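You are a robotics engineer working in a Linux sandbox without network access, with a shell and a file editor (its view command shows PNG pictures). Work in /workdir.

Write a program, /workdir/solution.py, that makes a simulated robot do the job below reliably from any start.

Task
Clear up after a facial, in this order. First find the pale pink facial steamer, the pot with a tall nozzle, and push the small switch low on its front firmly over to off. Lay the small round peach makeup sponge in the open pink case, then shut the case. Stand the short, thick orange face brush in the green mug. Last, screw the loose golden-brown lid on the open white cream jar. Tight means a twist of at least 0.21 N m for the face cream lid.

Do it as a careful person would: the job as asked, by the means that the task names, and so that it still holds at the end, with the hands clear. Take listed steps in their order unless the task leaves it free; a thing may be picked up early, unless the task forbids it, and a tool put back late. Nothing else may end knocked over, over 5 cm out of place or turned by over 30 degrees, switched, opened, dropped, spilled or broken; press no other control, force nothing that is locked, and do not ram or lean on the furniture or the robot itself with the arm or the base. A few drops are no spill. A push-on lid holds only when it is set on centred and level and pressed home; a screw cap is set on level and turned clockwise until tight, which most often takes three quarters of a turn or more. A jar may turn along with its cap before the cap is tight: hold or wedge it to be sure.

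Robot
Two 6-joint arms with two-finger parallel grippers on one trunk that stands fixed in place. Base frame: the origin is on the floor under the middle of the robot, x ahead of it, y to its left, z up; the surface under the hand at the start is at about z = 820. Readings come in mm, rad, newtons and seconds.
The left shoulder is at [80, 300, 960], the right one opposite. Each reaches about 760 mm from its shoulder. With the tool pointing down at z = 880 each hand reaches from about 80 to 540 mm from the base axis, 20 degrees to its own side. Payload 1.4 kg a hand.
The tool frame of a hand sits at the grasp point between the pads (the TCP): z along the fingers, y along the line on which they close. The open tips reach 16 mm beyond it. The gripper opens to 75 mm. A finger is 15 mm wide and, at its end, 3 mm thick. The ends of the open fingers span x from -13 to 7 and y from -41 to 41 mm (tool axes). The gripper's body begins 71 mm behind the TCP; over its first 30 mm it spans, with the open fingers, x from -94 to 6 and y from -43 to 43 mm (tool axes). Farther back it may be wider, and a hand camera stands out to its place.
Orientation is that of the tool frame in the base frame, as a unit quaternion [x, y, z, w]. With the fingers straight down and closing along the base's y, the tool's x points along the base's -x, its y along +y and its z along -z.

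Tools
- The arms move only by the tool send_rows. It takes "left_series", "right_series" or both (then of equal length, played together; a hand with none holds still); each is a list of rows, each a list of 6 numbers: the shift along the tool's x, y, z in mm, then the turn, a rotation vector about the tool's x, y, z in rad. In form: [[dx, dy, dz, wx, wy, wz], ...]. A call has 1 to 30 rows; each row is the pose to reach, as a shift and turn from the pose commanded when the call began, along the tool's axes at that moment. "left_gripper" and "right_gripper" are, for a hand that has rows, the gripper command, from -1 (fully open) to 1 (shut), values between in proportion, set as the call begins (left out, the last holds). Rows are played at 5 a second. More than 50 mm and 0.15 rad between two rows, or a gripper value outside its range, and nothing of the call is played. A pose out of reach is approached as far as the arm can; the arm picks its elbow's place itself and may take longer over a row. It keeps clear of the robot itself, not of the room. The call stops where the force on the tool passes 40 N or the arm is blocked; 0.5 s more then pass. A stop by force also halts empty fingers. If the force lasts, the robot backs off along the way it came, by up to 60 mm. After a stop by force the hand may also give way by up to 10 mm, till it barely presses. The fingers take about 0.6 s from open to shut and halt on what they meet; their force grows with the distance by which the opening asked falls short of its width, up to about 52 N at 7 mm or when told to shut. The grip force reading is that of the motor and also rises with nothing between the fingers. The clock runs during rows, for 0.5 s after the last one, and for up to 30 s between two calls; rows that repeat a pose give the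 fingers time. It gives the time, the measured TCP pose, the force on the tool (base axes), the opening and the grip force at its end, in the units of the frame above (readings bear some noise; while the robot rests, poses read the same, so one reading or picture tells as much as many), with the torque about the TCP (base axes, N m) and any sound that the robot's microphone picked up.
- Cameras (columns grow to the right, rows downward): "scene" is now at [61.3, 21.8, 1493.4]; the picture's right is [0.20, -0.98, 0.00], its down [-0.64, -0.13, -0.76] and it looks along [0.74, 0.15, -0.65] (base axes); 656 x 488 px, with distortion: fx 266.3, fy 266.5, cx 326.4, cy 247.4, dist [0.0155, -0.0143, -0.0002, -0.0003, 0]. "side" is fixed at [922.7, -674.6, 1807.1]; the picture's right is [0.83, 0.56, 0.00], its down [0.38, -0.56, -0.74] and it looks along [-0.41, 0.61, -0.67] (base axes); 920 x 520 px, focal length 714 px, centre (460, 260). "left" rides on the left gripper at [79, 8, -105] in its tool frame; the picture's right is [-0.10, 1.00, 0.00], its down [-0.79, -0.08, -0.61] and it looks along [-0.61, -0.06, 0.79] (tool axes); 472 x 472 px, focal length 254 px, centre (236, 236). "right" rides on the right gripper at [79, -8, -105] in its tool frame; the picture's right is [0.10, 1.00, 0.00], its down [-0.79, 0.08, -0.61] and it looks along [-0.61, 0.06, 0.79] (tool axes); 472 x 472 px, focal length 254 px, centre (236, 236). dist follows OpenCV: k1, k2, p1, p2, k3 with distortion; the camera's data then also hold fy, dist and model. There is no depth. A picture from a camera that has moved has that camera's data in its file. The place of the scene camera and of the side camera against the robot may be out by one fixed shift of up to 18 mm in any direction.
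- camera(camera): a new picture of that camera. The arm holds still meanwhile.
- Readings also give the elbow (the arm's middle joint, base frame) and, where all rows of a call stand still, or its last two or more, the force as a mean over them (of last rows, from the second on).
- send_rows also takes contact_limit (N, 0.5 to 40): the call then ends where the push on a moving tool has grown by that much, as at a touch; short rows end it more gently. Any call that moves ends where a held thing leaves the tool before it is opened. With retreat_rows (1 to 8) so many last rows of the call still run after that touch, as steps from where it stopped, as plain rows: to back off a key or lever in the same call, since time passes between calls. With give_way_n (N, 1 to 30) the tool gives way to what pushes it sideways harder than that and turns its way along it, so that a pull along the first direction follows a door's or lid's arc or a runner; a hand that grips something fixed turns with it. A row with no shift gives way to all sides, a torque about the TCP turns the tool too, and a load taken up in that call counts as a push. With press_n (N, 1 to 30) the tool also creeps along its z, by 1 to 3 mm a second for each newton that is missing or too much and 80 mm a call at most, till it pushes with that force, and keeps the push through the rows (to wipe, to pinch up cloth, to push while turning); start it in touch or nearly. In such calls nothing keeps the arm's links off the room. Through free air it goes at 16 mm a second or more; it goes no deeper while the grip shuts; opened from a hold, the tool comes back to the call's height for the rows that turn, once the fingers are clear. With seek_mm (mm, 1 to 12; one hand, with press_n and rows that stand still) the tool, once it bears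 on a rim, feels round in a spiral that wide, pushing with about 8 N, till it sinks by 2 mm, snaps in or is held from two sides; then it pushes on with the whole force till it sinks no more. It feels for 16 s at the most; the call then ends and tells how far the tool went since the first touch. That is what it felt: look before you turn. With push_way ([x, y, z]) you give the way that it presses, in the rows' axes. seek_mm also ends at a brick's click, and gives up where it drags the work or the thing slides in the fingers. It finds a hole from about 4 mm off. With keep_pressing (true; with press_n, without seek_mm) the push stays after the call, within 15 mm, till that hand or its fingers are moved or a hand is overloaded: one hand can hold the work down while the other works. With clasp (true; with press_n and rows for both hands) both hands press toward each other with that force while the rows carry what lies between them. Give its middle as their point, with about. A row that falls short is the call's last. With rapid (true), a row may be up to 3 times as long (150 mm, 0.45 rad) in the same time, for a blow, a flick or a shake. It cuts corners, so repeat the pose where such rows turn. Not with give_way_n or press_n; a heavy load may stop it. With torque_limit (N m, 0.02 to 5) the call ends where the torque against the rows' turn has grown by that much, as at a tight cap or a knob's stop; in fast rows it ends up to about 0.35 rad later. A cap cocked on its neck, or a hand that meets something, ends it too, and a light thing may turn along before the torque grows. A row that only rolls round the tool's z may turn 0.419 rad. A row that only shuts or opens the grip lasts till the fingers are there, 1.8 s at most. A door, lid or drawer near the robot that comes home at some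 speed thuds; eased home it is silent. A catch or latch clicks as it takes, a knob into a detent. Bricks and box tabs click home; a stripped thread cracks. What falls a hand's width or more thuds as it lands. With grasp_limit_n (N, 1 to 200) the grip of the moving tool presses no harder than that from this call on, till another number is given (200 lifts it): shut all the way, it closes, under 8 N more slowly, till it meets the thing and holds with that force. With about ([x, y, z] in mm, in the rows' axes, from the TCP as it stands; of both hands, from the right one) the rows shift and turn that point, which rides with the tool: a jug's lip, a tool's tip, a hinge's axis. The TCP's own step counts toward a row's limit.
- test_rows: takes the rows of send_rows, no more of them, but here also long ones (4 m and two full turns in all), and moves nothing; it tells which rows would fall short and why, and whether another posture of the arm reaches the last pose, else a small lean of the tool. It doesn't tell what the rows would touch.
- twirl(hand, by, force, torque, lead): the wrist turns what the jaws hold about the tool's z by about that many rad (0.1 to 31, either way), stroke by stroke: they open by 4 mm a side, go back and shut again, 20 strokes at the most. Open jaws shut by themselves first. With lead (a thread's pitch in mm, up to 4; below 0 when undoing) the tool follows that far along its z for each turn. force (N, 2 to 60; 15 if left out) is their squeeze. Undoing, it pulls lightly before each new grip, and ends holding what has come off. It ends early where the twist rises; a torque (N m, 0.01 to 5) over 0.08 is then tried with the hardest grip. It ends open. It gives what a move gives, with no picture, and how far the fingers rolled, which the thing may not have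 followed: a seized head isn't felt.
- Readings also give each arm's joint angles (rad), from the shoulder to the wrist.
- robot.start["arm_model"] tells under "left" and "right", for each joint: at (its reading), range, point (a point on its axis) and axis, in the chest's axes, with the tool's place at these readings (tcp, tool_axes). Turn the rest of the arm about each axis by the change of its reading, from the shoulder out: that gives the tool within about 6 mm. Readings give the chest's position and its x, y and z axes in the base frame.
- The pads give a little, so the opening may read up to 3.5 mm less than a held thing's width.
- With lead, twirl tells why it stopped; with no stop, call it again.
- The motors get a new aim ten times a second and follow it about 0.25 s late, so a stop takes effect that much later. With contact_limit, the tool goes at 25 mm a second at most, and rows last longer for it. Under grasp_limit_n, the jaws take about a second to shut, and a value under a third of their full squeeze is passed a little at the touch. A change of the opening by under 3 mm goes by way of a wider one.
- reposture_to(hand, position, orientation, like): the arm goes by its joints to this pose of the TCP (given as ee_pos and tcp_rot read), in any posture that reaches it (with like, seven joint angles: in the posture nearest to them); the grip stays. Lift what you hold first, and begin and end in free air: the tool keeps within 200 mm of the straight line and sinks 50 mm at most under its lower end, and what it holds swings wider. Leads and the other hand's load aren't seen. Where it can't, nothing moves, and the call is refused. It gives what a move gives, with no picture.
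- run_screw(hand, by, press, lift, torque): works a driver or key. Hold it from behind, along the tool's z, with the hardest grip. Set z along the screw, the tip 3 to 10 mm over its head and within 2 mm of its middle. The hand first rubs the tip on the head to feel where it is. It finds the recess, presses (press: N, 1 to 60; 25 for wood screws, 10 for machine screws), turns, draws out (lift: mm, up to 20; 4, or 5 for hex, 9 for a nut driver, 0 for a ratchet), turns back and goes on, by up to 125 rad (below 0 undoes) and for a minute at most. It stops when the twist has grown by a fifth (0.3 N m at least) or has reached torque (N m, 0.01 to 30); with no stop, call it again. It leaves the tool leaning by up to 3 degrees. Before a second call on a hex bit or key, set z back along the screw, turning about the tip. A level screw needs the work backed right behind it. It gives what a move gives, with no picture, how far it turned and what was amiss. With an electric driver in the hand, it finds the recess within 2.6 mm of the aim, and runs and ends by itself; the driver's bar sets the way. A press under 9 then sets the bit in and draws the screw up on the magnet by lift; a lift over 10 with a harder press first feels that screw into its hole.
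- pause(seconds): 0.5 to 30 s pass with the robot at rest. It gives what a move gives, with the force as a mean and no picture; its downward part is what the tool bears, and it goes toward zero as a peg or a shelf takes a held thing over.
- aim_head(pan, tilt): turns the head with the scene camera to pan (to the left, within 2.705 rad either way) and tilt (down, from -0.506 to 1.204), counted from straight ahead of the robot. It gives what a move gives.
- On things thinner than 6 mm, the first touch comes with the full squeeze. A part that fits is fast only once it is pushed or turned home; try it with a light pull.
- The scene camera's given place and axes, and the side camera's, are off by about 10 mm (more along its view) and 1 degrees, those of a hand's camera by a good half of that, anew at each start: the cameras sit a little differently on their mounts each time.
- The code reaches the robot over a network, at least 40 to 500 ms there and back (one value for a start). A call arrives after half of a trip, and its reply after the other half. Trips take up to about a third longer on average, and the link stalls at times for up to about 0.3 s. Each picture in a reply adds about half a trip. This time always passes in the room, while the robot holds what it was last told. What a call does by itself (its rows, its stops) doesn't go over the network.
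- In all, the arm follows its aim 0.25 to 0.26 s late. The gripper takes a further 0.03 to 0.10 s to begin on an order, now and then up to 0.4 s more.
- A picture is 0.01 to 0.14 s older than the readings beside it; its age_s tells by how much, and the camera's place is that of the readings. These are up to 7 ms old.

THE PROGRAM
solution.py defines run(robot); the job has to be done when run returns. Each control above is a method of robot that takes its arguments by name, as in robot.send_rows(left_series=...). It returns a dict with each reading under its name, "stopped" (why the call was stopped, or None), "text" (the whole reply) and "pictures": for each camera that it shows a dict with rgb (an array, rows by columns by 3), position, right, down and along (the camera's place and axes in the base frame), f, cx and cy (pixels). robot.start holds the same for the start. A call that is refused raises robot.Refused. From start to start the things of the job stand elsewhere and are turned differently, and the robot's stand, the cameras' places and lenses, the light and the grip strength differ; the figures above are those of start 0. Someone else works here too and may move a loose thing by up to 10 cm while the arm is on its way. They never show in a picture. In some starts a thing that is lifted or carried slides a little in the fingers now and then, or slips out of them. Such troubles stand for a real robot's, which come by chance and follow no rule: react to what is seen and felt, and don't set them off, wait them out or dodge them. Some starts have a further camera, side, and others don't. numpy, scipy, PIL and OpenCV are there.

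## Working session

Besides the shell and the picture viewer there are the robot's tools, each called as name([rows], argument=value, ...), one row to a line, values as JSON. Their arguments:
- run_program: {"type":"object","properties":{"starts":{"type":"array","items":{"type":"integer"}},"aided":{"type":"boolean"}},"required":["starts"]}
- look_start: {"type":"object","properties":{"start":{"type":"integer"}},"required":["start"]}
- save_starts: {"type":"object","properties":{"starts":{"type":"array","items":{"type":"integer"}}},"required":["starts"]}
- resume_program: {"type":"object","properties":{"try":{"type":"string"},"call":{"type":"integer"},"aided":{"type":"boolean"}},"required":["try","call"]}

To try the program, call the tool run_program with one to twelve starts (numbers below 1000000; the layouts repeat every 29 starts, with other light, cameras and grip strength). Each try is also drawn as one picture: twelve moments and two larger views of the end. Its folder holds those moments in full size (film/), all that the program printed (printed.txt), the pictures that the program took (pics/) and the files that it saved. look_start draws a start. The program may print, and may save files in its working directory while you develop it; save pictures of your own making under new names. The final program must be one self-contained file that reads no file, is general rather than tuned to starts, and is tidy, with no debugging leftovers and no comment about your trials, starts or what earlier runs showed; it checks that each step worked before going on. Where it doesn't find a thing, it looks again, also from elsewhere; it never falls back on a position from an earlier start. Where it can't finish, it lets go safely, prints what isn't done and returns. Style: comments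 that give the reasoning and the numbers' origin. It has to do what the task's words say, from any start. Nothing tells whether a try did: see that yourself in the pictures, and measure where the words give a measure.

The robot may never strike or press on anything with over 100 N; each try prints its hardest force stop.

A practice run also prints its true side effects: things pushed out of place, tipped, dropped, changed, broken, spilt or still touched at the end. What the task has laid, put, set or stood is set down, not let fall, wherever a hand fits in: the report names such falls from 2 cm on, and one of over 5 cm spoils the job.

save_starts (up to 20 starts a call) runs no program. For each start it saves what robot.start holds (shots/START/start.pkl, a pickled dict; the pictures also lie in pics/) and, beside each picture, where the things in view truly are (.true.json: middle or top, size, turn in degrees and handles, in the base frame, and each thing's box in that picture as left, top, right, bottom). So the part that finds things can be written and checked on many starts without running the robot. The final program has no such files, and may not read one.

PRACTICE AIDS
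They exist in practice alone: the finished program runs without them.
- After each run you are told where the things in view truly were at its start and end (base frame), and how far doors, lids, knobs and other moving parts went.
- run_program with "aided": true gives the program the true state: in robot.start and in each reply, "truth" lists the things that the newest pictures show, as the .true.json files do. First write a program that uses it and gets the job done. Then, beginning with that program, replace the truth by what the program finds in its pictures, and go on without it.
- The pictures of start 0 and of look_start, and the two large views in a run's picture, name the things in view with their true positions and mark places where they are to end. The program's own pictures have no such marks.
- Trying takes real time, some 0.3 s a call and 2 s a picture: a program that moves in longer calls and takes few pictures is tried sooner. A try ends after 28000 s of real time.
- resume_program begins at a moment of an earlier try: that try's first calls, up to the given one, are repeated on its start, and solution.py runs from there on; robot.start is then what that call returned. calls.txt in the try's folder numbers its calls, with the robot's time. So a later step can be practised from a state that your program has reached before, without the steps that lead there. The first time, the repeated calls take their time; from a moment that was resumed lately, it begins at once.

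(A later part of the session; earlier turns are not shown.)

run_program(starts=[218,219,220,221,222,223,224,225,226,227,228,229], aided=true)

```text
start 218: the program ran to its end; ended at 370 s after 216 calls; force stops 0; side effects: none; picture: runs/039_start218/film.png
truly, at the start (base frame, mm): steamer switch middle [726.0, 215.0, 836.0], turned to 9.0 degrees (shut -9.0, open 9.0); makeup sponge middle [610.0, 80.0, 834.0]; travel soap case top [445.0, -91.0, 823.0], turned -79.0 degrees; travel soap case lid middle [485.0, -83.0, 892.0], turned to 100.0 degrees (shut 0.0, open 140.0); silicone face brush middle [429.0, 401.0, 879.0], turned 69.0 degrees; mint mug top [451.0, 554.0, 824.0], turned 94.0 degrees; face cream jar middle [613.0, 222.0, 843.0], turned 106.0 degrees; electric toothbrush middle [419.0, -330.0, 840.0], turned -90.0 degrees; mouthwash bottle middle [450.0, -400.0, 904.0], turned -90.0 degrees; mouthwash cap middle [450.0, -400.0, 982.0], turned -90.0 degrees; electric toothbrush middle [429.0, -445.0, 840.0], turned -90.0 degrees; face cream lid middle [470.0, 140.0, 826.0], turned -90.0 degrees; travel soap case middle [445.0, -91.0, 838.0], turned -79.0 degrees; hand soap bottle middle [520.0, -500.0, 886.0], turned -90.0 degrees; hand soap pump middle [509.0, -500.0, 975.0], slid to -0.0 (shut 0.0, open 12.0); tooth mug middle [450.0, 570.0, 869.0], turned 94.0 degrees
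truly, at the end (base frame, mm): steamer switch middle [726.0, 215.0, 836.0], turned to -9.0 degrees (shut -9.0, open 9.0); makeup sponge middle [447.0, -89.0, 838.0]; travel soap case top [443.0, -91.0, 823.0], turned -79.0 degrees; travel soap case lid middle [443.0, -91.0, 859.0], turned to -0.0 degrees (shut 0.0, open 140.0); silicone face brush middle [452.0, 554.0, 883.0], turned 98.0 degrees; mint mug top [451.0, 554.0, 824.0], turned 94.0 degrees; face cream jar middle [611.0, 220.0, 843.0], turned 102.0 degrees; face cream lid middle [611.0, 220.0, 864.0], turned 127.0 degrees; comb middle [765.0, 360.0, 822.0], turned -82.0 degrees; facial steamer middle [815.0, 210.0, 927.0], turned -90.0 degrees; folded glasses middle [650.0, 470.0, 841.0], turned -85.0 degrees; UV start key middle [842.0, 355.0, 865.0], slid to -0.0 (shut 0.0, open 3.0); steamer nozzle middle [857.0, 210.0, 1056.0], turned to -0.0 degrees (shut 0.0, open 45.0); gel nail tip middle [740.0, -57.0, 849.0], turned -90.0 degrees; left bench drawer middle [560.0, 446.0, 669.0], slid to 0.0 (shut 0.0, open 400.0); gel nail tip middle [740.0, -76.0, 849.0], turned -90.0 degrees
truly, parts that move: steamer switch turns from -9 (shut) to 9 (open) degrees: 9 at the start, -9 to 9 on the way, -9 at the end; travel soap case lid turns from 0 (shut) to 140 (open) degrees: 100 at the start, -0 to 100 on the way, -0 at the end; hand soap pump slides from 0 (shut) to 12 (open) mm: -0 at the start, -0 to -0 on the way, -0 at the end; left bench drawer slides from 0 (shut) to 400 (open) mm: 0 at the start, 0 to 0 on the way, 0 at the end; steamer nozzle turns from 0 (shut) to 45 (open) degrees: -0 at the start, -0 to -0 on the way, -0 at the end; UV start key slides from 0 (shut) to 3 (open) mm: -0 at the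 start, -0 to -0 on the way, -0 at the end; middle bench drawer slides from 0 (shut) to 400 (open) mm: 0 at the start, 0 to 0 on the way, 0 at the end; ultrasonic start key slides from 0 (shut) to 3 (open) mm: -0 at the start, -0 to -0 on the way, -0 at the end
All done.

start 219: the program ran to its end; ended at 328 s after 171 calls; force stops 0; side effects: none; picture: runs/039_start219/film.png
truly, at the start (base frame, mm): steamer switch middle [726.0, 165.0, 836.0], turned to 9.0 degrees (shut -9.0, open 9.0); makeup sponge middle [610.0, 30.0, 834.0]; travel soap case top [544.0, -143.0, 823.0], turned -39.0 degrees; travel soap case lid middle [570.0, -111.0, 892.0], turned to 100.0 degrees (shut 0.0, open 140.0); silicone face brush middle [526.0, 281.0, 879.0], turned 25.0 degrees; mint mug top [518.0, 470.0, 824.0], turned -61.0 degrees; face cream jar middle [402.0, 223.0, 843.0], turned 107.0 degrees; electric toothbrush middle [419.0, -380.0, 840.0], turned -90.0 degrees; mouthwash bottle middle [450.0, -450.0, 904.0], turned -90.0 degrees; mouthwash cap middle [450.0, -450.0, 982.0], turned -90.0 degrees; tooth mug middle [526.0, 456.0, 869.0], turned -61.0 degrees; electric toothbrush middle [429.0, -495.0, 840.0], turned -90.0 degrees; travel soap case middle [544.0, -143.0, 838.0], turned -39.0 degrees; face cream lid middle [470.0, 90.0, 826.0], turned -90.0 degrees; folded glasses middle [650.0, 420.0, 841.0], turned -85.0 degrees; nail polish cap middle [650.0, -200.0, 858.0], turned -90.0 degrees
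truly, at the end (base frame, mm): steamer switch middle [727.0, 165.0, 836.0], turned to -9.0 degrees (shut -9.0, open 9.0); makeup sponge middle [543.0, -143.0, 838.0]; travel soap case top [543.0, -144.0, 823.0], turned -39.0 degrees; travel soap case lid middle [543.0, -145.0, 859.0], turned to -0.0 degrees (shut 0.0, open 140.0); silicone face brush middle [518.0, 470.0, 883.0], turned 55.0 degrees; mint mug top [518.0, 470.0, 824.0], turned -61.0 degrees; face cream jar middle [402.0, 215.0, 843.0], turned 116.0 degrees; face cream lid middle [402.0, 215.0, 864.0], turned 119.0 degrees; tooth mug middle [526.0, 456.0, 869.0], turned -61.0 degrees; folded glasses middle [650.0, 420.0, 841.0], turned -85.0 degrees; left bench drawer middle [560.0, 396.0, 669.0], slid to 0.0 (shut 0.0, open 400.0); comb middle [765.0, 310.0, 822.0], turned -82.0 degrees; travel soap case middle [543.0, -144.0, 838.0], turned -39.0 degrees; mouthwash cap middle [450.0, -450.0, 982.0], turned -90.0 degrees; jade bangle middle [755.0, 440.0, 825.0], turned -90.0 degrees; mouthwash bottle middle [450.0, -450.0, 904.0], turned -90.0 degrees
truly, parts that move: steamer switch turns from -9 (shut) to 9 (open) degrees: 9 at the start, -9 to 9 on the way, -9 at the end; travel soap case lid turns from 0 (shut) to 140 (open) degrees: 100 at the start, -0 to 100 on the way, -0 at the end; left bench drawer slides from 0 (shut) to 400 (open) mm: 0 at the start, 0 to 0 on the way, 0 at the end; ultrasonic start key slides from 0 (shut) to 3 (open) mm: -0 at the start, -0 to -0 on the way, -0 at the end; middle bench drawer slides from 0 (shut) to 400 (open) mm: 0 at the start, 0 to 0 on the way, 0 at the end; steamer nozzle turns from 0 (shut) to 45 (open) degrees: -0 at the start, -0 to -0 on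 the way, -0 at the end; UV start key slides from 0 (shut) to 3 (open) mm: -0 at the start, -0 to -0 on the way, -0 at the end
All done.

start 220: the program ran to its end; ended at 403 s after 211 calls; force stops 0; side effects: none; picture: runs/039_start220/film.png
truly, at the start (base frame, mm): steamer switch middle [726.0, 165.0, 836.0], turned to 9.0 degrees (shut -9.0, open 9.0); makeup sponge middle [610.0, 30.0, 834.0]; travel soap case top [427.0, -85.0, 823.0], turned -81.0 degrees; travel soap case lid middle [467.0, -79.0, 892.0], turned to 100.0 degrees (shut 0.0, open 140.0); silicone face brush middle [421.0, 385.0, 879.0], turned -37.0 degrees; face cream jar middle [564.0, 126.0, 843.0], turned -99.0 degrees; electric toothbrush middle [419.0, -380.0, 840.0], turned -90.0 degrees; mouthwash bottle middle [450.0, -450.0, 904.0], turned -90.0 degrees; electric toothbrush middle [429.0, -495.0, 840.0], turned -90.0 degrees; travel soap case middle [427.0, -85.0, 838.0], turned -81.0 degrees; face cream lid middle [470.0, 90.0, 826.0], turned -90.0 degrees; tooth mug middle [444.0, 546.0, 869.0], turned 43.0 degrees; nail polish cap middle [650.0, -200.0, 858.0], turned -90.0 degrees; folded glasses middle [650.0, 420.0, 841.0], turned -85.0 degrees; nail polish bottle middle [650.0, -200.0, 837.0], turned -90.0 degrees; hand soap bottle middle [520.0, -550.0, 886.0], turned -90.0 degrees
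truly, at the end (base frame, mm): steamer switch middle [726.0, 165.0, 836.0], turned to -9.0 degrees (shut -9.0, open 9.0); makeup sponge middle [425.0, -85.0, 838.0]; travel soap case top [425.0, -85.0, 823.0], turned -81.0 degrees; travel soap case lid middle [425.0, -85.0, 859.0], turned to -0.0 degrees (shut 0.0, open 140.0); silicone face brush middle [433.0, 536.0, 883.0], turned 3.0 degrees; face cream jar middle [559.0, 126.0, 843.0], turned -100.0 degrees; face cream lid middle [559.0, 126.0, 864.0], turned 130.0 degrees; travel soap case middle [425.0, -85.0, 838.0], turned -81.0 degrees; facial steamer middle [814.0, 160.0, 927.0], turned -90.0 degrees; comb middle [765.0, 310.0, 822.0], turned -82.0 degrees; folded glasses middle [650.0, 420.0, 841.0], turned -85.0 degrees; gel nail tip middle [740.0, -107.0, 849.0], turned -90.0 degrees; gel nail tip middle [740.0, -126.0, 849.0], turned -90.0 degrees; steamer nozzle middle [856.0, 160.0, 1056.0], turned to -0.0 degrees (shut 0.0, open 45.0); gel nail tip middle [740.0, -145.0, 849.0], turned -90.0 degrees; UV start key middle [842.0, 305.0, 865.0], slid to -0.0 (shut 0.0, open 3.0)
truly, parts that move: steamer switch turns from -9 (shut) to 9 (open) degrees: 9 at the start, -9 to 9 on the way, -9 at the end; travel soap case lid turns from 0 (shut) to 140 (open) degrees: 100 at the start, -0 to 100 on the way, -0 at the end; hand soap pump slides from 0 (shut) to 12 (open) mm: -0 at the start, -0 to -0 on the way, -0 at the end; left bench drawer slides from 0 (shut) to 400 (open) mm: 0 at the start, 0 to 0 on the way, 0 at the end; steamer nozzle turns from 0 (shut) to 45 (open) degrees: -0 at the start, -0 to -0 on the way, -0 at the end; middle bench drawer slides from 0 (shut) to 400 (open) mm: 0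 at the start, 0 to 0 on the way, 0 at the end; UV start key slides from 0 (shut) to 3 (open) mm: -0 at the start, -0 to -0 on the way, -0 at the end; ultrasonic start key slides from 0 (shut) to 3 (open) mm: -0 at the start, -0 to -0 on the way, -0 at the end
All done.

start 221: the program ran to its end; ended at 406 s after 238 calls; force stops 0; side effects: none; picture: runs/039_start221/film.png
truly, at the start (base frame, mm): steamer switch middle [726.0, 165.0, 836.0], turned to 9.0 degrees (shut -9.0, open 9.0); makeup sponge middle [610.0, 30.0, 834.0]; travel soap case top [516.0, -146.0, 823.0], turned -121.0 degrees; travel soap case lid middle [551.0, -167.0, 892.0], turned to 100.0 degrees (shut 0.0, open 140.0); silicone face brush middle [545.0, 227.0, 879.0], turned -44.0 degrees; mint mug top [422.0, 460.0, 824.0], turned -5.0 degrees; face cream jar middle [489.0, 348.0, 843.0], turned 101.0 degrees; electric toothbrush middle [419.0, -380.0, 840.0], turned -90.0 degrees; mouthwash bottle middle [450.0, -450.0, 904.0], turned -90.0 degrees; tooth mug middle [438.0, 459.0, 869.0], turned -5.0 degrees; mouthwash cap middle [450.0, -450.0, 982.0], turned -90.0 degrees; travel soap case middle [516.0, -146.0, 838.0], turned -121.0 degrees; electric toothbrush middle [429.0, -495.0, 840.0], turned -90.0 degrees; face cream lid middle [470.0, 90.0, 826.0], turned -90.0 degrees; nail polish cap middle [650.0, -200.0, 858.0], turned -90.0 degrees; nail polish bottle middle [650.0, -200.0, 837.0], turned -90.0 degrees
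truly, at the end (base frame, mm): steamer switch middle [726.0, 165.0, 836.0], turned to -9.0 degrees (shut -9.0, open 9.0); makeup sponge middle [512.0, -144.0, 838.0]; travel soap case top [515.0, -145.0, 823.0], turned -121.0 degrees; travel soap case lid middle [514.0, -145.0, 859.0], turned to -0.0 degrees (shut 0.0, open 140.0); silicone face brush middle [421.0, 459.0, 883.0], turned -14.0 degrees; face cream jar middle [488.0, 343.0, 843.0], turned 95.0 degrees; face cream lid middle [488.0, 343.0, 864.0], turned 93.0 degrees; tooth mug middle [438.0, 459.0, 869.0], turned -5.0 degrees; folded glasses middle [650.0, 420.0, 841.0], turned -85.0 degrees; left bench drawer middle [560.0, 396.0, 669.0], slid to 0.0 (shut 0.0, open 400.0); comb middle [765.0, 310.0, 822.0], turned -82.0 degrees; jade bangle middle [755.0, 440.0, 825.0], turned -90.0 degrees; water jug middle [682.0, 586.0, 895.0], turned -120.0 degrees; UV start key middle [842.0, 305.0, 865.0], slid to -0.0 (shut 0.0, open 3.0); mouthwash cap middle [450.0, -450.0, 982.0], turned -90.0 degrees; facial steamer middle [814.0, 160.0, 927.0], turned -90.0 degrees
truly, parts that move: steamer switch turns from -9 (shut) to 9 (open) degrees: 9 at the start, -9 to 9 on the way, -9 at the end; travel soap case lid turns from 0 (shut) to 140 (open) degrees: 100 at the start, -0 to 100 on the way, -0 at the end; hand soap pump slides from 0 (shut) to 12 (open) mm: -0 at the start, -0 to -0 on the way, -0 at the end; left bench drawer slides from 0 (shut) to 400 (open) mm: 0 at the start, 0 to 0 on the way, 0 at the end; UV start key slides from 0 (shut) to 3 (open) mm: -0 at the start, -0 to -0 on the way, -0 at the end; steamer nozzle turns from 0 (shut) to 45 (open) degrees: -0 at the start, -0 to -0 on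 the way, -0 at the end; middle bench drawer slides from 0 (shut) to 400 (open) mm: 0 at the start, 0 to 0 on the way, 0 at the end
All done.

start 222: the program ran to its end; ended at 357 s after 176 calls; force stops 0; side effects: none; picture: runs/039_start222/film.png
truly, at the start (base frame, mm): steamer switch middle [726.0, 165.0, 836.0], turned to 9.0 degrees (shut -9.0, open 9.0); makeup sponge middle [610.0, 30.0, 834.0]; travel soap case top [538.0, -119.0, 823.0], turned -131.0 degrees; travel soap case lid middle [569.0, -146.0, 892.0], turned to 100.0 degrees (shut 0.0, open 140.0); silicone face brush middle [477.0, 322.0, 879.0], turned -87.0 degrees; face cream jar middle [382.0, 226.0, 843.0], turned 120.0 degrees; electric toothbrush middle [419.0, -380.0, 840.0], turned -90.0 degrees; mouthwash bottle middle [450.0, -450.0, 904.0], turned -90.0 degrees; mouthwash cap middle [450.0, -450.0, 982.0], turned -90.0 degrees; tooth mug middle [434.0, 490.0, 869.0], turned -150.0 degrees; electric toothbrush middle [429.0, -495.0, 840.0], turned -90.0 degrees; face cream lid middle [470.0, 90.0, 826.0], turned -90.0 degrees; travel soap case middle [538.0, -119.0, 838.0], turned -131.0 degrees; nail polish cap middle [650.0, -200.0, 858.0], turned -90.0 degrees; nail polish bottle middle [650.0, -200.0, 837.0], turned -90.0 degrees; folded glasses middle [650.0, 420.0, 841.0], turned -85.0 degrees
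truly, at the end (base frame, mm): steamer switch middle [728.0, 165.0, 836.0], turned to -9.0 degrees (shut -9.0, open 9.0); makeup sponge middle [536.0, -117.0, 838.0]; travel soap case top [536.0, -118.0, 823.0], turned -132.0 degrees; travel soap case lid middle [536.0, -118.0, 859.0], turned to 0.1 degrees (shut 0.0, open 140.0); silicone face brush middle [450.0, 499.0, 883.0], turned -56.0 degrees; face cream jar middle [388.0, 218.0, 843.0], turned 124.0 degrees; face cream lid middle [388.0, 218.0, 864.0], turned 105.0 degrees; tooth mug middle [434.0, 490.0, 869.0], turned -150.0 degrees; folded glasses middle [650.0, 420.0, 841.0], turned -85.0 degrees; left bench drawer middle [560.0, 396.0, 669.0], slid to 0.0 (shut 0.0, open 400.0); mouthwash cap middle [450.0, -450.0, 982.0], turned -90.0 degrees; mouthwash bottle middle [450.0, -450.0, 904.0], turned -90.0 degrees; travel soap case middle [536.0, -118.0, 838.0], turned -132.0 degrees; comb middle [765.0, 310.0, 822.0], turned -82.0 degrees; toothbrush middle [450.0, -651.0, 827.0], turned -90.0 degrees; electric toothbrush middle [429.0, -495.0, 840.0], turned -90.0 degrees
truly, parts that move: steamer switch turns from -9 (shut) to 9 (open) degrees: 9 at the start, -9 to 9 on the way, -9 at the end; travel soap case lid turns from 0 (shut) to 140 (open) degrees: 100 at the start, 0.1 to 100 on the way, 0.1 at the end; middle bench drawer slides from 0 (shut) to 400 (open) mm: 0 at the start, 0 to 0 on the way, 0 at the end; left bench drawer slides from 0 (shut) to 400 (open) mm: 0 at the start, 0 to 0 on the way, 0 at the end; steamer nozzle turns from 0 (shut) to 45 (open) degrees: -0 at the start, -0 to -0 on the way, -0 at the end; UV start key slides from 0 (shut) to 3 (open) mm: -0 at the start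, -0 to -0 on the way, -0 at the end; UV steriliser lid turns from 0 (shut) to 100 (open) degrees: -0 at the start, -0 to -0 on the way, -0 at the end; ultrasonic start key slides from 0 (shut) to 3 (open) mm: -0 at the start, -0 to -0 on the way, -0 at the end
All done.

start 223: the program ran to its end; ended at 407 s after 209 calls; force stops 0; side effects: none; picture: runs/039_start223/film.png
truly, at the start (base frame, mm): steamer switch middle [726.0, 165.0, 836.0], turned to 9.0 degrees (shut -9.0, open 9.0); makeup sponge middle [610.0, 30.0, 834.0]; travel soap case top [436.0, -146.0, 823.0], turned 149.0 degrees; travel soap case lid middle [415.0, -181.0, 892.0], turned to 100.0 degrees (shut 0.0, open 140.0); silicone face brush middle [473.0, 306.0, 879.0], turned -63.0 degrees; mint mug top [459.0, 448.0, 824.0], turned -14.0 degrees; face cream jar middle [599.0, 156.0, 843.0], turned 158.0 degrees; electric toothbrush middle [419.0, -380.0, 840.0], turned -90.0 degrees; mouthwash bottle middle [450.0, -450.0, 904.0], turned -90.0 degrees; tooth mug middle [474.0, 444.0, 869.0], turned -14.0 degrees; travel soap case middle [436.0, -146.0, 838.0], turned 149.0 degrees; electric toothbrush middle [429.0, -495.0, 840.0], turned -90.0 degrees; face cream lid middle [470.0, 90.0, 826.0], turned -90.0 degrees; nail polish cap middle [650.0, -200.0, 858.0], turned -90.0 degrees; hand soap bottle middle [520.0, -550.0, 886.0], turned -90.0 degrees; folded glasses middle [650.0, 420.0, 841.0], turned -85.0 degrees
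truly, at the end (base frame, mm): steamer switch middle [726.0, 165.0, 836.0], turned to -9.0 degrees (shut -9.0, open 9.0); makeup sponge middle [437.0, -150.0, 838.0]; travel soap case top [437.0, -144.0, 823.0], turned 149.0 degrees; travel soap case lid middle [438.0, -144.0, 859.0], turned to -0.0 degrees (shut 0.0, open 140.0); silicone face brush middle [460.0, 450.0, 883.0], turned -63.0 degrees; face cream jar middle [597.0, 158.0, 843.0], turned 152.0 degrees; face cream lid middle [597.0, 158.0, 864.0], turned 140.0 degrees; comb middle [765.0, 310.0, 822.0], turned -82.0 degrees; facial steamer middle [814.0, 160.0, 927.0], turned -90.0 degrees; folded glasses middle [650.0, 420.0, 841.0], turned -85.0 degrees; UV start key middle [842.0, 305.0, 865.0], slid to -0.0 (shut 0.0, open 3.0); steamer nozzle middle [856.0, 160.0, 1056.0], turned to -0.0 degrees (shut 0.0, open 45.0); tooth mug middle [474.0, 444.0, 869.0], turned -14.0 degrees; gel nail tip middle [740.0, -107.0, 849.0], turned -90.0 degrees; gel nail tip middle [740.0, -126.0, 849.0], turned -90.0 degrees; left bench drawer middle [560.0, 396.0, 669.0], slid to 0.0 (shut 0.0, open 400.0)
truly, parts that move: steamer switch turns from -9 (shut) to 9 (open) degrees: 9 at the start, -9 to 9 on the way, -9 at the end; travel soap case lid turns from 0 (shut) to 140 (open) degrees: 100 at the start, -0 to 100 on the way, -0 at the end; hand soap pump slides from 0 (shut) to 12 (open) mm: -0 at the start, -0 to -0 on the way, -0 at the end; left bench drawer slides from 0 (shut) to 400 (open) mm: 0 at the start, 0 to 0 on the way, 0 at the end; steamer nozzle turns from 0 (shut) to 45 (open) degrees: -0 at the start, -0 to -0 on the way, -0 at the end; UV start key slides from 0 (shut) to 3 (open)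 mm: -0 at the start, -0 to -0 on the way, -0 at the end; middle bench drawer slides from 0 (shut) to 400 (open) mm: 0 at the start, 0 to 0 on the way, 0 at the end; UV steriliser lid turns from 0 (shut) to 100 (open) degrees: -0 at the start, -0 to -0 on the way, -0 at the end
All done.

start 224: the program ran to its end; ended at 346 s after 193 calls; force stops 0; side effects: none; picture: runs/039_start224/film.png
truly, at the start (base frame, mm): steamer switch middle [726.0, 165.0, 836.0], turned to 9.0 degrees (shut -9.0, open 9.0); makeup sponge middle [610.0, 30.0, 834.0]; travel soap case top [608.0, -79.0, 823.0], turned -140.0 degrees; travel soap case lid middle [634.0, -110.0, 892.0], turned to 100.0 degrees (shut 0.0, open 140.0); silicone face brush middle [553.0, 193.0, 879.0], turned 16.0 degrees; mint mug top [540.0, 557.0, 824.0], turned -162.0 degrees; face cream jar middle [426.0, 186.0, 843.0], turned 92.0 degrees; electric toothbrush middle [419.0, -380.0, 840.0], turned -90.0 degrees; mouthwash bottle middle [450.0, -450.0, 904.0], turned -90.0 degrees; mouthwash cap middle [450.0, -450.0, 982.0], turned -90.0 degrees; electric toothbrush middle [429.0, -495.0, 840.0], turned -90.0 degrees; face cream lid middle [470.0, 90.0, 826.0], turned -90.0 degrees; folded glasses middle [650.0, 420.0, 841.0], turned -85.0 degrees; nail polish cap middle [650.0, -200.0, 858.0], turned -90.0 degrees; hand soap bottle middle [520.0, -550.0, 886.0], turned -90.0 degrees; nail polish bottle middle [650.0, -200.0, 837.0], turned -90.0 degrees
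truly, at the end (base frame, mm): steamer switch middle [726.0, 164.0, 836.0], turned to -9.0 degrees (shut -9.0, open 9.0); makeup sponge middle [609.0, -81.0, 838.0]; travel soap case top [607.0, -78.0, 823.0], turned -140.0 degrees; travel soap case lid middle [607.0, -78.0, 859.0], turned to 0.1 degrees (shut 0.0, open 140.0); silicone face brush middle [540.0, 557.0, 883.0], turned 56.0 degrees; mint mug top [540.0, 557.0, 824.0], turned -162.0 degrees; face cream jar middle [412.0, 190.0, 843.0], turned 102.0 degrees; face cream lid middle [412.0, 190.0, 864.0], turned 109.0 degrees; folded glasses middle [650.0, 420.0, 841.0], turned -85.0 degrees; travel soap case middle [607.0, -78.0, 838.0], turned -140.0 degrees; left bench drawer middle [560.0, 396.0, 669.0], slid to 0.0 (shut 0.0, open 400.0); tooth mug middle [525.0, 552.0, 869.0], turned -162.0 degrees; comb middle [765.0, 310.0, 822.0], turned -82.0 degrees; mouthwash cap middle [450.0, -450.0, 982.0], turned -90.0 degrees; mouthwash bottle middle [450.0, -450.0, 904.0], turned -90.0 degrees; facial steamer middle [815.0, 160.0, 927.0], turned -90.0 degrees
truly, parts that move: steamer switch turns from -9 (shut) to 9 (open) degrees: 9 at the start, -9 to 9 on the way, -9 at the end; travel soap case lid turns from 0 (shut) to 140 (open) degrees: 100 at the start, 0.1 to 100 on the way, 0.1 at the end; hand soap pump slides from 0 (shut) to 12 (open) mm: -0 at the start, -0 to -0 on the way, -0 at the end; left bench drawer slides from 0 (shut) to 400 (open) mm: 0 at the start, 0 to 0 on the way, 0 at the end; steamer nozzle turns from 0 (shut) to 45 (open) degrees: -0 at the start, -0 to -0 on the way, -0 at the end; ultrasonic start key slides from 0 (shut) to 3 (open) mm: -0 at the start, -0 to -0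 on the way, -0 at the end; UV start key slides from 0 (shut) to 3 (open) mm: -0 at the start, -0 to -0 on the way, -0 at the end; middle bench drawer slides from 0 (shut) to 400 (open) mm: 0 at the start, 0 to 0 on the way, 0 at the end
All done.

start 225: the program ran to its end; ended at 562 s after 261 calls; force stops 0; side effects: none; picture: runs/039_start225/film.png
truly, at the start (base frame, mm): steamer switch middle [726.0, 165.0, 836.0], turned to 9.0 degrees (shut -9.0, open 9.0); makeup sponge middle [610.0, 30.0, 834.0]; travel soap case top [589.0, -67.0, 823.0], turned 154.0 degrees; travel soap case lid middle [571.0, -103.0, 892.0], turned to 100.0 degrees (shut 0.0, open 140.0); silicone face brush middle [475.0, 311.0, 879.0], turned -158.0 degrees; face cream jar middle [421.0, 180.0, 843.0], turned -120.0 degrees; electric toothbrush middle [419.0, -380.0, 840.0], turned -90.0 degrees; mouthwash bottle middle [450.0, -450.0, 904.0], turned -90.0 degrees; tooth mug middle [419.0, 480.0, 869.0], turned 16.0 degrees; mouthwash cap middle [450.0, -450.0, 982.0], turned -90.0 degrees; electric toothbrush middle [429.0, -495.0, 840.0], turned -90.0 degrees; face cream lid middle [470.0, 90.0, 826.0], turned -90.0 degrees; nail polish cap middle [650.0, -200.0, 858.0], turned -90.0 degrees; folded glasses middle [650.0, 420.0, 841.0], turned -85.0 degrees; nail polish bottle middle [650.0, -200.0, 837.0], turned -90.0 degrees; hand soap bottle middle [520.0, -550.0, 886.0], turned -90.0 degrees
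truly, at the end (base frame, mm): steamer switch middle [727.0, 166.0, 836.0], turned to -9.0 degrees (shut -9.0, open 9.0); makeup sponge middle [594.0, -70.0, 838.0]; travel soap case top [588.0, -70.0, 823.0], turned 152.0 degrees; travel soap case lid middle [559.0, -124.0, 880.0], turned to 140.0 degrees (shut 0.0, open 140.0); silicone face brush middle [475.0, 311.0, 879.0], turned -158.0 degrees; mint mug top [404.0, 476.0, 824.0], turned 16.0 degrees; face cream jar middle [421.0, 180.0, 843.0], turned -120.0 degrees; travel soap case middle [588.0, -70.0, 838.0], turned 152.0 degrees; nail polish cap middle [650.0, -200.0, 858.0], turned -90.0 degrees; nail polish bottle middle [650.0, -200.0, 837.0], turned -90.0 degrees; face cream lid middle [470.0, 90.0, 826.0], turned -90.0 degrees; gel nail tip middle [740.0, -107.0, 849.0], turned -90.0 degrees; gel nail tip middle [740.0, -126.0, 849.0], turned -90.0 degrees; gel nail tip middle [740.0, -145.0, 849.0], turned -90.0 degrees; gel nail tip middle [740.0, -164.0, 849.0], turned -90.0 degrees; gel nail tip middle [740.0, -183.0, 849.0], turned -90.0 degrees
truly, parts that move: steamer switch turns from -9 (shut) to 9 (open) degrees: 9 at the start, -9 to 9 on the way, -9 at the end; travel soap case lid turns from 0 (shut) to 140 (open) degrees: 100 at the start, 100 to 140 on the way, 140 at the end; hand soap pump slides from 0 (shut) to 12 (open) mm: -0 at the start, -0 to -0 on the way, -0 at the end; left bench drawer slides from 0 (shut) to 400 (open) mm: 0 at the start, 0 to 0 on the way, 0 at the end; steamer nozzle turns from 0 (shut) to 45 (open) degrees: -0 at the start, -0 to -0 on the way, -0 at the end; UV start key slides from 0 (shut) to 3 (open) mm: -0 at the start, -0 to -0 on the way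, -0 at the end
! 97 the case did not click shut
! 136 the case does not keep still
! 167 the case does not keep still
! 198 the case does not keep still
! 229 the case does not keep still
! 260 the case does not keep still
Not done: shut the case; stand the brush in the mug; screw the lid tight on the jar.  Stopped because the case does not keep still.

start 226: the program ran to its end; ended at 366 s after 198 calls; force stops 0; side effects: none; picture: runs/039_start226/film.png
truly, at the start (base frame, mm): steamer switch middle [726.0, 165.0, 836.0], turned to 9.0 degrees (shut -9.0, open 9.0); makeup sponge middle [610.0, 30.0, 834.0]; travel soap case top [441.0, -21.0, 823.0], turned 25.0 degrees; travel soap case lid middle [424.0, 16.0, 892.0], turned to 100.0 degrees (shut 0.0, open 140.0); silicone face brush middle [557.0, 180.0, 879.0], turned 127.0 degrees; mint mug top [469.0, 514.0, 824.0], turned 27.0 degrees; face cream jar middle [560.0, 99.0, 843.0], turned -68.0 degrees; electric toothbrush middle [419.0, -380.0, 840.0], turned -90.0 degrees; mouthwash bottle middle [450.0, -450.0, 904.0], turned -90.0 degrees; mouthwash cap middle [450.0, -450.0, 982.0], turned -90.0 degrees; electric toothbrush middle [429.0, -495.0, 840.0], turned -90.0 degrees; face cream lid middle [470.0, 90.0, 826.0], turned -90.0 degrees; tooth mug middle [483.0, 521.0, 869.0], turned 27.0 degrees; nail polish cap middle [650.0, -200.0, 858.0], turned -90.0 degrees; hand soap bottle middle [520.0, -550.0, 886.0], turned -90.0 degrees; folded glasses middle [650.0, 420.0, 841.0], turned -85.0 degrees
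truly, at the end (base frame, mm): steamer switch middle [726.0, 165.0, 836.0], turned to -9.0 degrees (shut -9.0, open 9.0); makeup sponge middle [440.0, -22.0, 838.0]; travel soap case top [442.0, -23.0, 823.0], turned 26.0 degrees; travel soap case lid middle [442.0, -23.0, 859.0], turned to -0.0 degrees (shut 0.0, open 140.0); silicone face brush middle [468.0, 515.0, 883.0], turned 177.0 degrees; face cream jar middle [558.0, 100.0, 843.0], turned -68.0 degrees; face cream lid middle [558.0, 100.0, 864.0], turned 133.0 degrees; travel soap case middle [442.0, -23.0, 838.0], turned 26.0 degrees; facial steamer middle [814.0, 160.0, 927.0], turned -90.0 degrees; gel nail tip middle [740.0, -107.0, 849.0], turned -90.0 degrees; gel nail tip middle [740.0, -126.0, 849.0], turned -90.0 degrees; comb middle [765.0, 310.0, 822.0], turned -82.0 degrees; gel nail tip middle [740.0, -145.0, 849.0], turned -90.0 degrees; nail polish cap middle [650.0, -200.0, 858.0], turned -90.0 degrees; nail tip stand middle [740.0, -145.0, 833.0], turned -90.0 degrees; nail polish bottle middle [650.0, -200.0, 837.0], turned -90.0 degrees
truly, parts that move: steamer switch turns from -9 (shut) to 9 (open) degrees: 9 at the start, -9 to 9 on the way, -9 at the end; travel soap case lid turns from 0 (shut) to 140 (open) degrees: 100 at the start, -0 to 100 on the way, -0 at the end; hand soap pump slides from 0 (shut) to 12 (open) mm: -0 at the start, -0 to -0 on the way, -0 at the end; left bench drawer slides from 0 (shut) to 400 (open) mm: 0 at the start, 0 to 0 on the way, 0 at the end; steamer nozzle turns from 0 (shut) to 45 (open) degrees: -0 at the start, -0 to -0 on the way, -0 at the end; UV start key slides from 0 (shut) to 3 (open) mm: -0 at the start, -0 to -0 on the way, -0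 at the end; middle bench drawer slides from 0 (shut) to 400 (open) mm: 0 at the start, 0 to 0 on the way, 0 at the end; ultrasonic start key slides from 0 (shut) to 3 (open) mm: -0 at the start, -0 to -0 on the way, -0 at the end
All done.

start 227: the program ran to its end; ended at 315 s after 173 calls; force stops 0; side effects: none; picture: runs/039_start227/film.png
truly, at the start (base frame, mm): steamer switch middle [726.0, 265.0, 836.0], turned to 9.0 degrees (shut -9.0, open 9.0); makeup sponge middle [610.0, 130.0, 834.0]; travel soap case top [372.0, 31.0, 823.0], turned 20.0 degrees; travel soap case lid middle [358.0, 69.0, 892.0], turned to 100.0 degrees (shut 0.0, open 140.0); silicone face brush middle [551.0, 468.0, 879.0], turned 136.0 degrees; mint mug top [404.0, 559.0, 824.0], turned -27.0 degrees; face cream jar middle [412.0, 364.0, 843.0], turned -141.0 degrees; mouthwash bottle middle [450.0, -350.0, 904.0], turned -90.0 degrees; electric toothbrush middle [419.0, -280.0, 840.0], turned -90.0 degrees; mouthwash cap middle [450.0, -350.0, 982.0], turned -90.0 degrees; face cream lid middle [470.0, 190.0, 826.0], turned -90.0 degrees; electric toothbrush middle [429.0, -395.0, 840.0], turned -90.0 degrees; hand soap bottle middle [520.0, -450.0, 886.0], turned -90.0 degrees; hand soap pump middle [509.0, -450.0, 975.0], slid to -0.0 (shut 0.0, open 12.0); tooth mug middle [418.0, 552.0, 869.0], turned -27.0 degrees; travel soap case middle [372.0, 31.0, 838.0], turned 20.0 degrees
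truly, at the end (base frame, mm): steamer switch middle [726.0, 265.0, 836.0], turned to -9.0 degrees (shut -9.0, open 9.0); makeup sponge middle [373.0, 28.0, 838.0]; travel soap case top [373.0, 28.0, 823.0], turned 20.0 degrees; travel soap case lid middle [373.0, 28.0, 859.0], turned to -0.0 degrees (shut 0.0, open 140.0); silicone face brush middle [404.0, 557.0, 883.0], turned 126.0 degrees; mint mug top [404.0, 559.0, 824.0], turned -27.0 degrees; face cream jar middle [417.0, 356.0, 843.0], turned -145.0 degrees; face cream lid middle [417.0, 356.0, 864.0], turned 106.0 degrees; tooth mug middle [418.0, 552.0, 869.0], turned -27.0 degrees; folded glasses middle [650.0, 520.0, 841.0], turned -85.0 degrees; left bench drawer middle [560.0, 496.0, 669.0], slid to 0.0 (shut 0.0, open 400.0); travel soap case middle [373.0, 28.0, 838.0], turned 20.0 degrees; comb middle [765.0, 410.0, 822.0], turned -82.0 degrees; jade bangle middle [755.0, 540.0, 825.0], turned -90.0 degrees; toothbrush middle [450.0, -551.0, 827.0], turned -90.0 degrees; mouthwash cap middle [450.0, -350.0, 982.0], turned -90.0 degrees
truly, parts that move: steamer switch turns from -9 (shut) to 9 (open) degrees: 9 at the start, -9 to 9 on the way, -9 at the end; travel soap case lid turns from 0 (shut) to 140 (open) degrees: 100 at the start, -0 to 100 on the way, -0 at the end; hand soap pump slides from 0 (shut) to 12 (open) mm: -0 at the start, -0 to -0 on the way, -0 at the end; left bench drawer slides from 0 (shut) to 400 (open) mm: 0 at the start, 0 to 0 on the way, 0 at the end; UV start key slides from 0 (shut) to 3 (open) mm: -0 at the start, -0 to -0 on the way, -0 at the end; steamer nozzle turns from 0 (shut) to 45 (open) degrees: -0 at the start, -0 to -0 on the way, -0 at the end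; middle bench drawer slides from 0 (shut) to 400 (open) mm: 0 at the start, 0 to 0 on the way, 0 at the end; toothbrush key slides from 0 (shut) to 3 (open) mm: 0.3 at the start, 0.3 to 0.3 on the way, 0.3 at the end
All done.

start 228: the program ran to its end; ended at 457 s after 243 calls; force stops 0; side effects: none; picture: runs/039_start228/film.png
truly, at the start (base frame, mm): steamer switch middle [726.0, 215.0, 836.0], turned to 9.0 degrees (shut -9.0, open 9.0); makeup sponge middle [610.0, 80.0, 834.0]; travel soap case top [404.0, 43.0, 823.0], turned 167.0 degrees; travel soap case lid middle [395.0, 3.0, 892.0], turned to 100.0 degrees (shut 0.0, open 140.0); silicone face brush middle [655.0, 309.0, 879.0], turned -119.0 degrees; mint mug top [525.0, 457.0, 824.0], turned 115.0 degrees; face cream jar middle [556.0, 322.0, 843.0], turned 58.0 degrees; electric toothbrush middle [419.0, -330.0, 840.0], turned -90.0 degrees; mouthwash bottle middle [450.0, -400.0, 904.0], turned -90.0 degrees; mouthwash cap middle [450.0, -400.0, 982.0], turned -90.0 degrees; electric toothbrush middle [429.0, -445.0, 840.0], turned -90.0 degrees; face cream lid middle [470.0, 140.0, 826.0], turned -90.0 degrees; tooth mug middle [518.0, 471.0, 869.0], turned 115.0 degrees; hand soap bottle middle [520.0, -500.0, 886.0], turned -90.0 degrees; hand soap pump middle [509.0, -500.0, 975.0], slid to -0.0 (shut 0.0, open 12.0); travel soap case middle [404.0, 43.0, 838.0], turned 167.0 degrees
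truly, at the end (base frame, mm): steamer switch middle [726.0, 215.0, 836.0], turned to -9.0 degrees (shut -9.0, open 9.0); makeup sponge middle [403.0, 43.0, 838.0]; travel soap case top [405.0, 44.0, 823.0], turned 167.0 degrees; travel soap case lid middle [405.0, 45.0, 859.0], turned to 0.1 degrees (shut 0.0, open 140.0); silicone face brush middle [523.0, 458.0, 883.0], turned -98.0 degrees; face cream jar middle [554.0, 318.0, 843.0], turned 67.0 degrees; face cream lid middle [554.0, 318.0, 864.0], turned -171.0 degrees; tooth mug middle [518.0, 471.0, 869.0], turned 115.0 degrees; folded glasses middle [650.0, 470.0, 841.0], turned -85.0 degrees; comb middle [765.0, 360.0, 822.0], turned -82.0 degrees; left bench drawer middle [560.0, 446.0, 669.0], slid to 0.0 (shut 0.0, open 400.0); jade bangle middle [755.0, 490.0, 825.0], turned -90.0 degrees; UV start key middle [842.0, 355.0, 865.0], slid to -0.0 (shut 0.0, open 3.0); facial steamer middle [814.0, 210.0, 927.0], turned -90.0 degrees; travel soap case middle [405.0, 44.0, 838.0], turned 167.0 degrees; water jug middle [682.0, 636.0, 895.0], turned -120.0 degrees
truly, parts that move: steamer switch turns from -9 (shut) to 9 (open) degrees: 9 at the start, -9 to 9 on the way, -9 at the end; travel soap case lid turns from 0 (shut) to 140 (open) degrees: 100 at the start, 0.1 to 100 on the way, 0.1 at the end; hand soap pump slides from 0 (shut) to 12 (open) mm: -0 at the start, -0 to -0 on the way, -0 at the end; left bench drawer slides from 0 (shut) to 400 (open) mm: 0 at the start, 0 to 0 on the way, 0 at the end; UV start key slides from 0 (shut) to 3 (open) mm: -0 at the start, -0 to -0 on the way, -0 at the end; steamer nozzle turns from 0 (shut) to 45 (open) degrees: -0 at the start, -0 to -0 on the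 way, -0 at the end; middle bench drawer slides from 0 (shut) to 400 (open) mm: 0 at the start, 0 to 0 on the way, 0 at the end; UV steriliser lid turns from 0 (shut) to 100 (open) degrees: -0 at the start, -0 to -0 on the way, -0 at the end
All done.

start 229: the program ran to its end; ended at 292 s after 164 calls; force stops 0; side effects: none; picture: runs/039_start229/film.png
truly, at the start (base frame, mm): steamer switch middle [676.0, 165.0, 836.0], turned to 9.0 degrees (shut -9.0, open 9.0); makeup sponge middle [560.0, 30.0, 834.0]; travel soap case top [402.0, -30.0, 823.0], turned -164.0 degrees; travel soap case lid middle [413.0, -69.0, 892.0], turned to 100.0 degrees (shut 0.0, open 140.0); silicone face brush middle [460.0, 318.0, 879.0], turned -44.0 degrees; mint mug top [403.0, 504.0, 824.0], turned 159.0 degrees; face cream jar middle [371.0, 230.0, 843.0], turned 37.0 degrees; electric toothbrush middle [369.0, -380.0, 840.0], turned -90.0 degrees; mouthwash bottle middle [400.0, -450.0, 904.0], turned -90.0 degrees; mouthwash cap middle [400.0, -450.0, 982.0], turned -90.0 degrees; electric toothbrush middle [379.0, -495.0, 840.0], turned -90.0 degrees; tooth mug middle [388.0, 510.0, 869.0], turned 159.0 degrees; face cream lid middle [420.0, 90.0, 826.0], turned -90.0 degrees; nail polish cap middle [600.0, -200.0, 858.0], turned -90.0 degrees; nail polish bottle middle [600.0, -200.0, 837.0], turned -90.0 degrees; folded glasses middle [600.0, 420.0, 841.0], turned -85.0 degrees
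truly, at the end (base frame, mm): steamer switch middle [676.0, 165.0, 836.0], turned to -9.0 degrees (shut -9.0, open 9.0); makeup sponge middle [402.0, -30.0, 838.0]; travel soap case top [402.0, -28.0, 823.0], turned -164.0 degrees; travel soap case lid middle [402.0, -27.0, 859.0], turned to -0.0 degrees (shut 0.0, open 140.0); silicone face brush middle [400.0, 508.0, 883.0], turned -5.0 degrees; mint mug top [403.0, 504.0, 824.0], turned 159.0 degrees; face cream jar middle [374.0, 225.0, 843.0], turned 45.0 degrees; face cream lid middle [374.0, 225.0, 864.0], turned 100.0 degrees; tooth mug middle [388.0, 510.0, 869.0], turned 159.0 degrees; travel soap case middle [402.0, -28.0, 838.0], turned -164.0 degrees; folded glasses middle [600.0, 420.0, 841.0], turned -85.0 degrees; mouthwash cap middle [400.0, -450.0, 982.0], turned -90.0 degrees; left bench drawer middle [510.0, 396.0, 669.0], slid to 0.0 (shut 0.0, open 400.0); mouthwash bottle middle [400.0, -450.0, 904.0], turned -90.0 degrees; comb middle [715.0, 310.0, 822.0], turned -82.0 degrees; hand soap pump middle [459.0, -550.0, 975.0], slid to -0.0 (shut 0.0, open 12.0)
truly, parts that move: steamer switch turns from -9 (shut) to 9 (open) degrees: 9 at the start, -9 to 9 on the way, -9 at the end; travel soap case lid turns from 0 (shut) to 140 (open) degrees: 100 at the start, -0 to 100 on the way, -0 at the end; hand soap pump slides from 0 (shut) to 12 (open) mm: -0 at the start, -0 to -0 on the way, -0 at the end; left bench drawer slides from 0 (shut) to 400 (open) mm: 0 at the start, 0 to 0 on the way, 0 at the end; middle bench drawer slides from 0 (shut) to 400 (open) mm: 0 at the start, 0 to 0 on the way, 0 at the end; steamer nozzle turns from 0 (shut) to 45 (open) degrees: -0 at the start,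 -0 to -0 on the way, -0 at the end; UV start key slides from 0 (shut) to 3 (open) mm: -0 at the start, -0 to -0 on the way, -0 at the end
All done.
```

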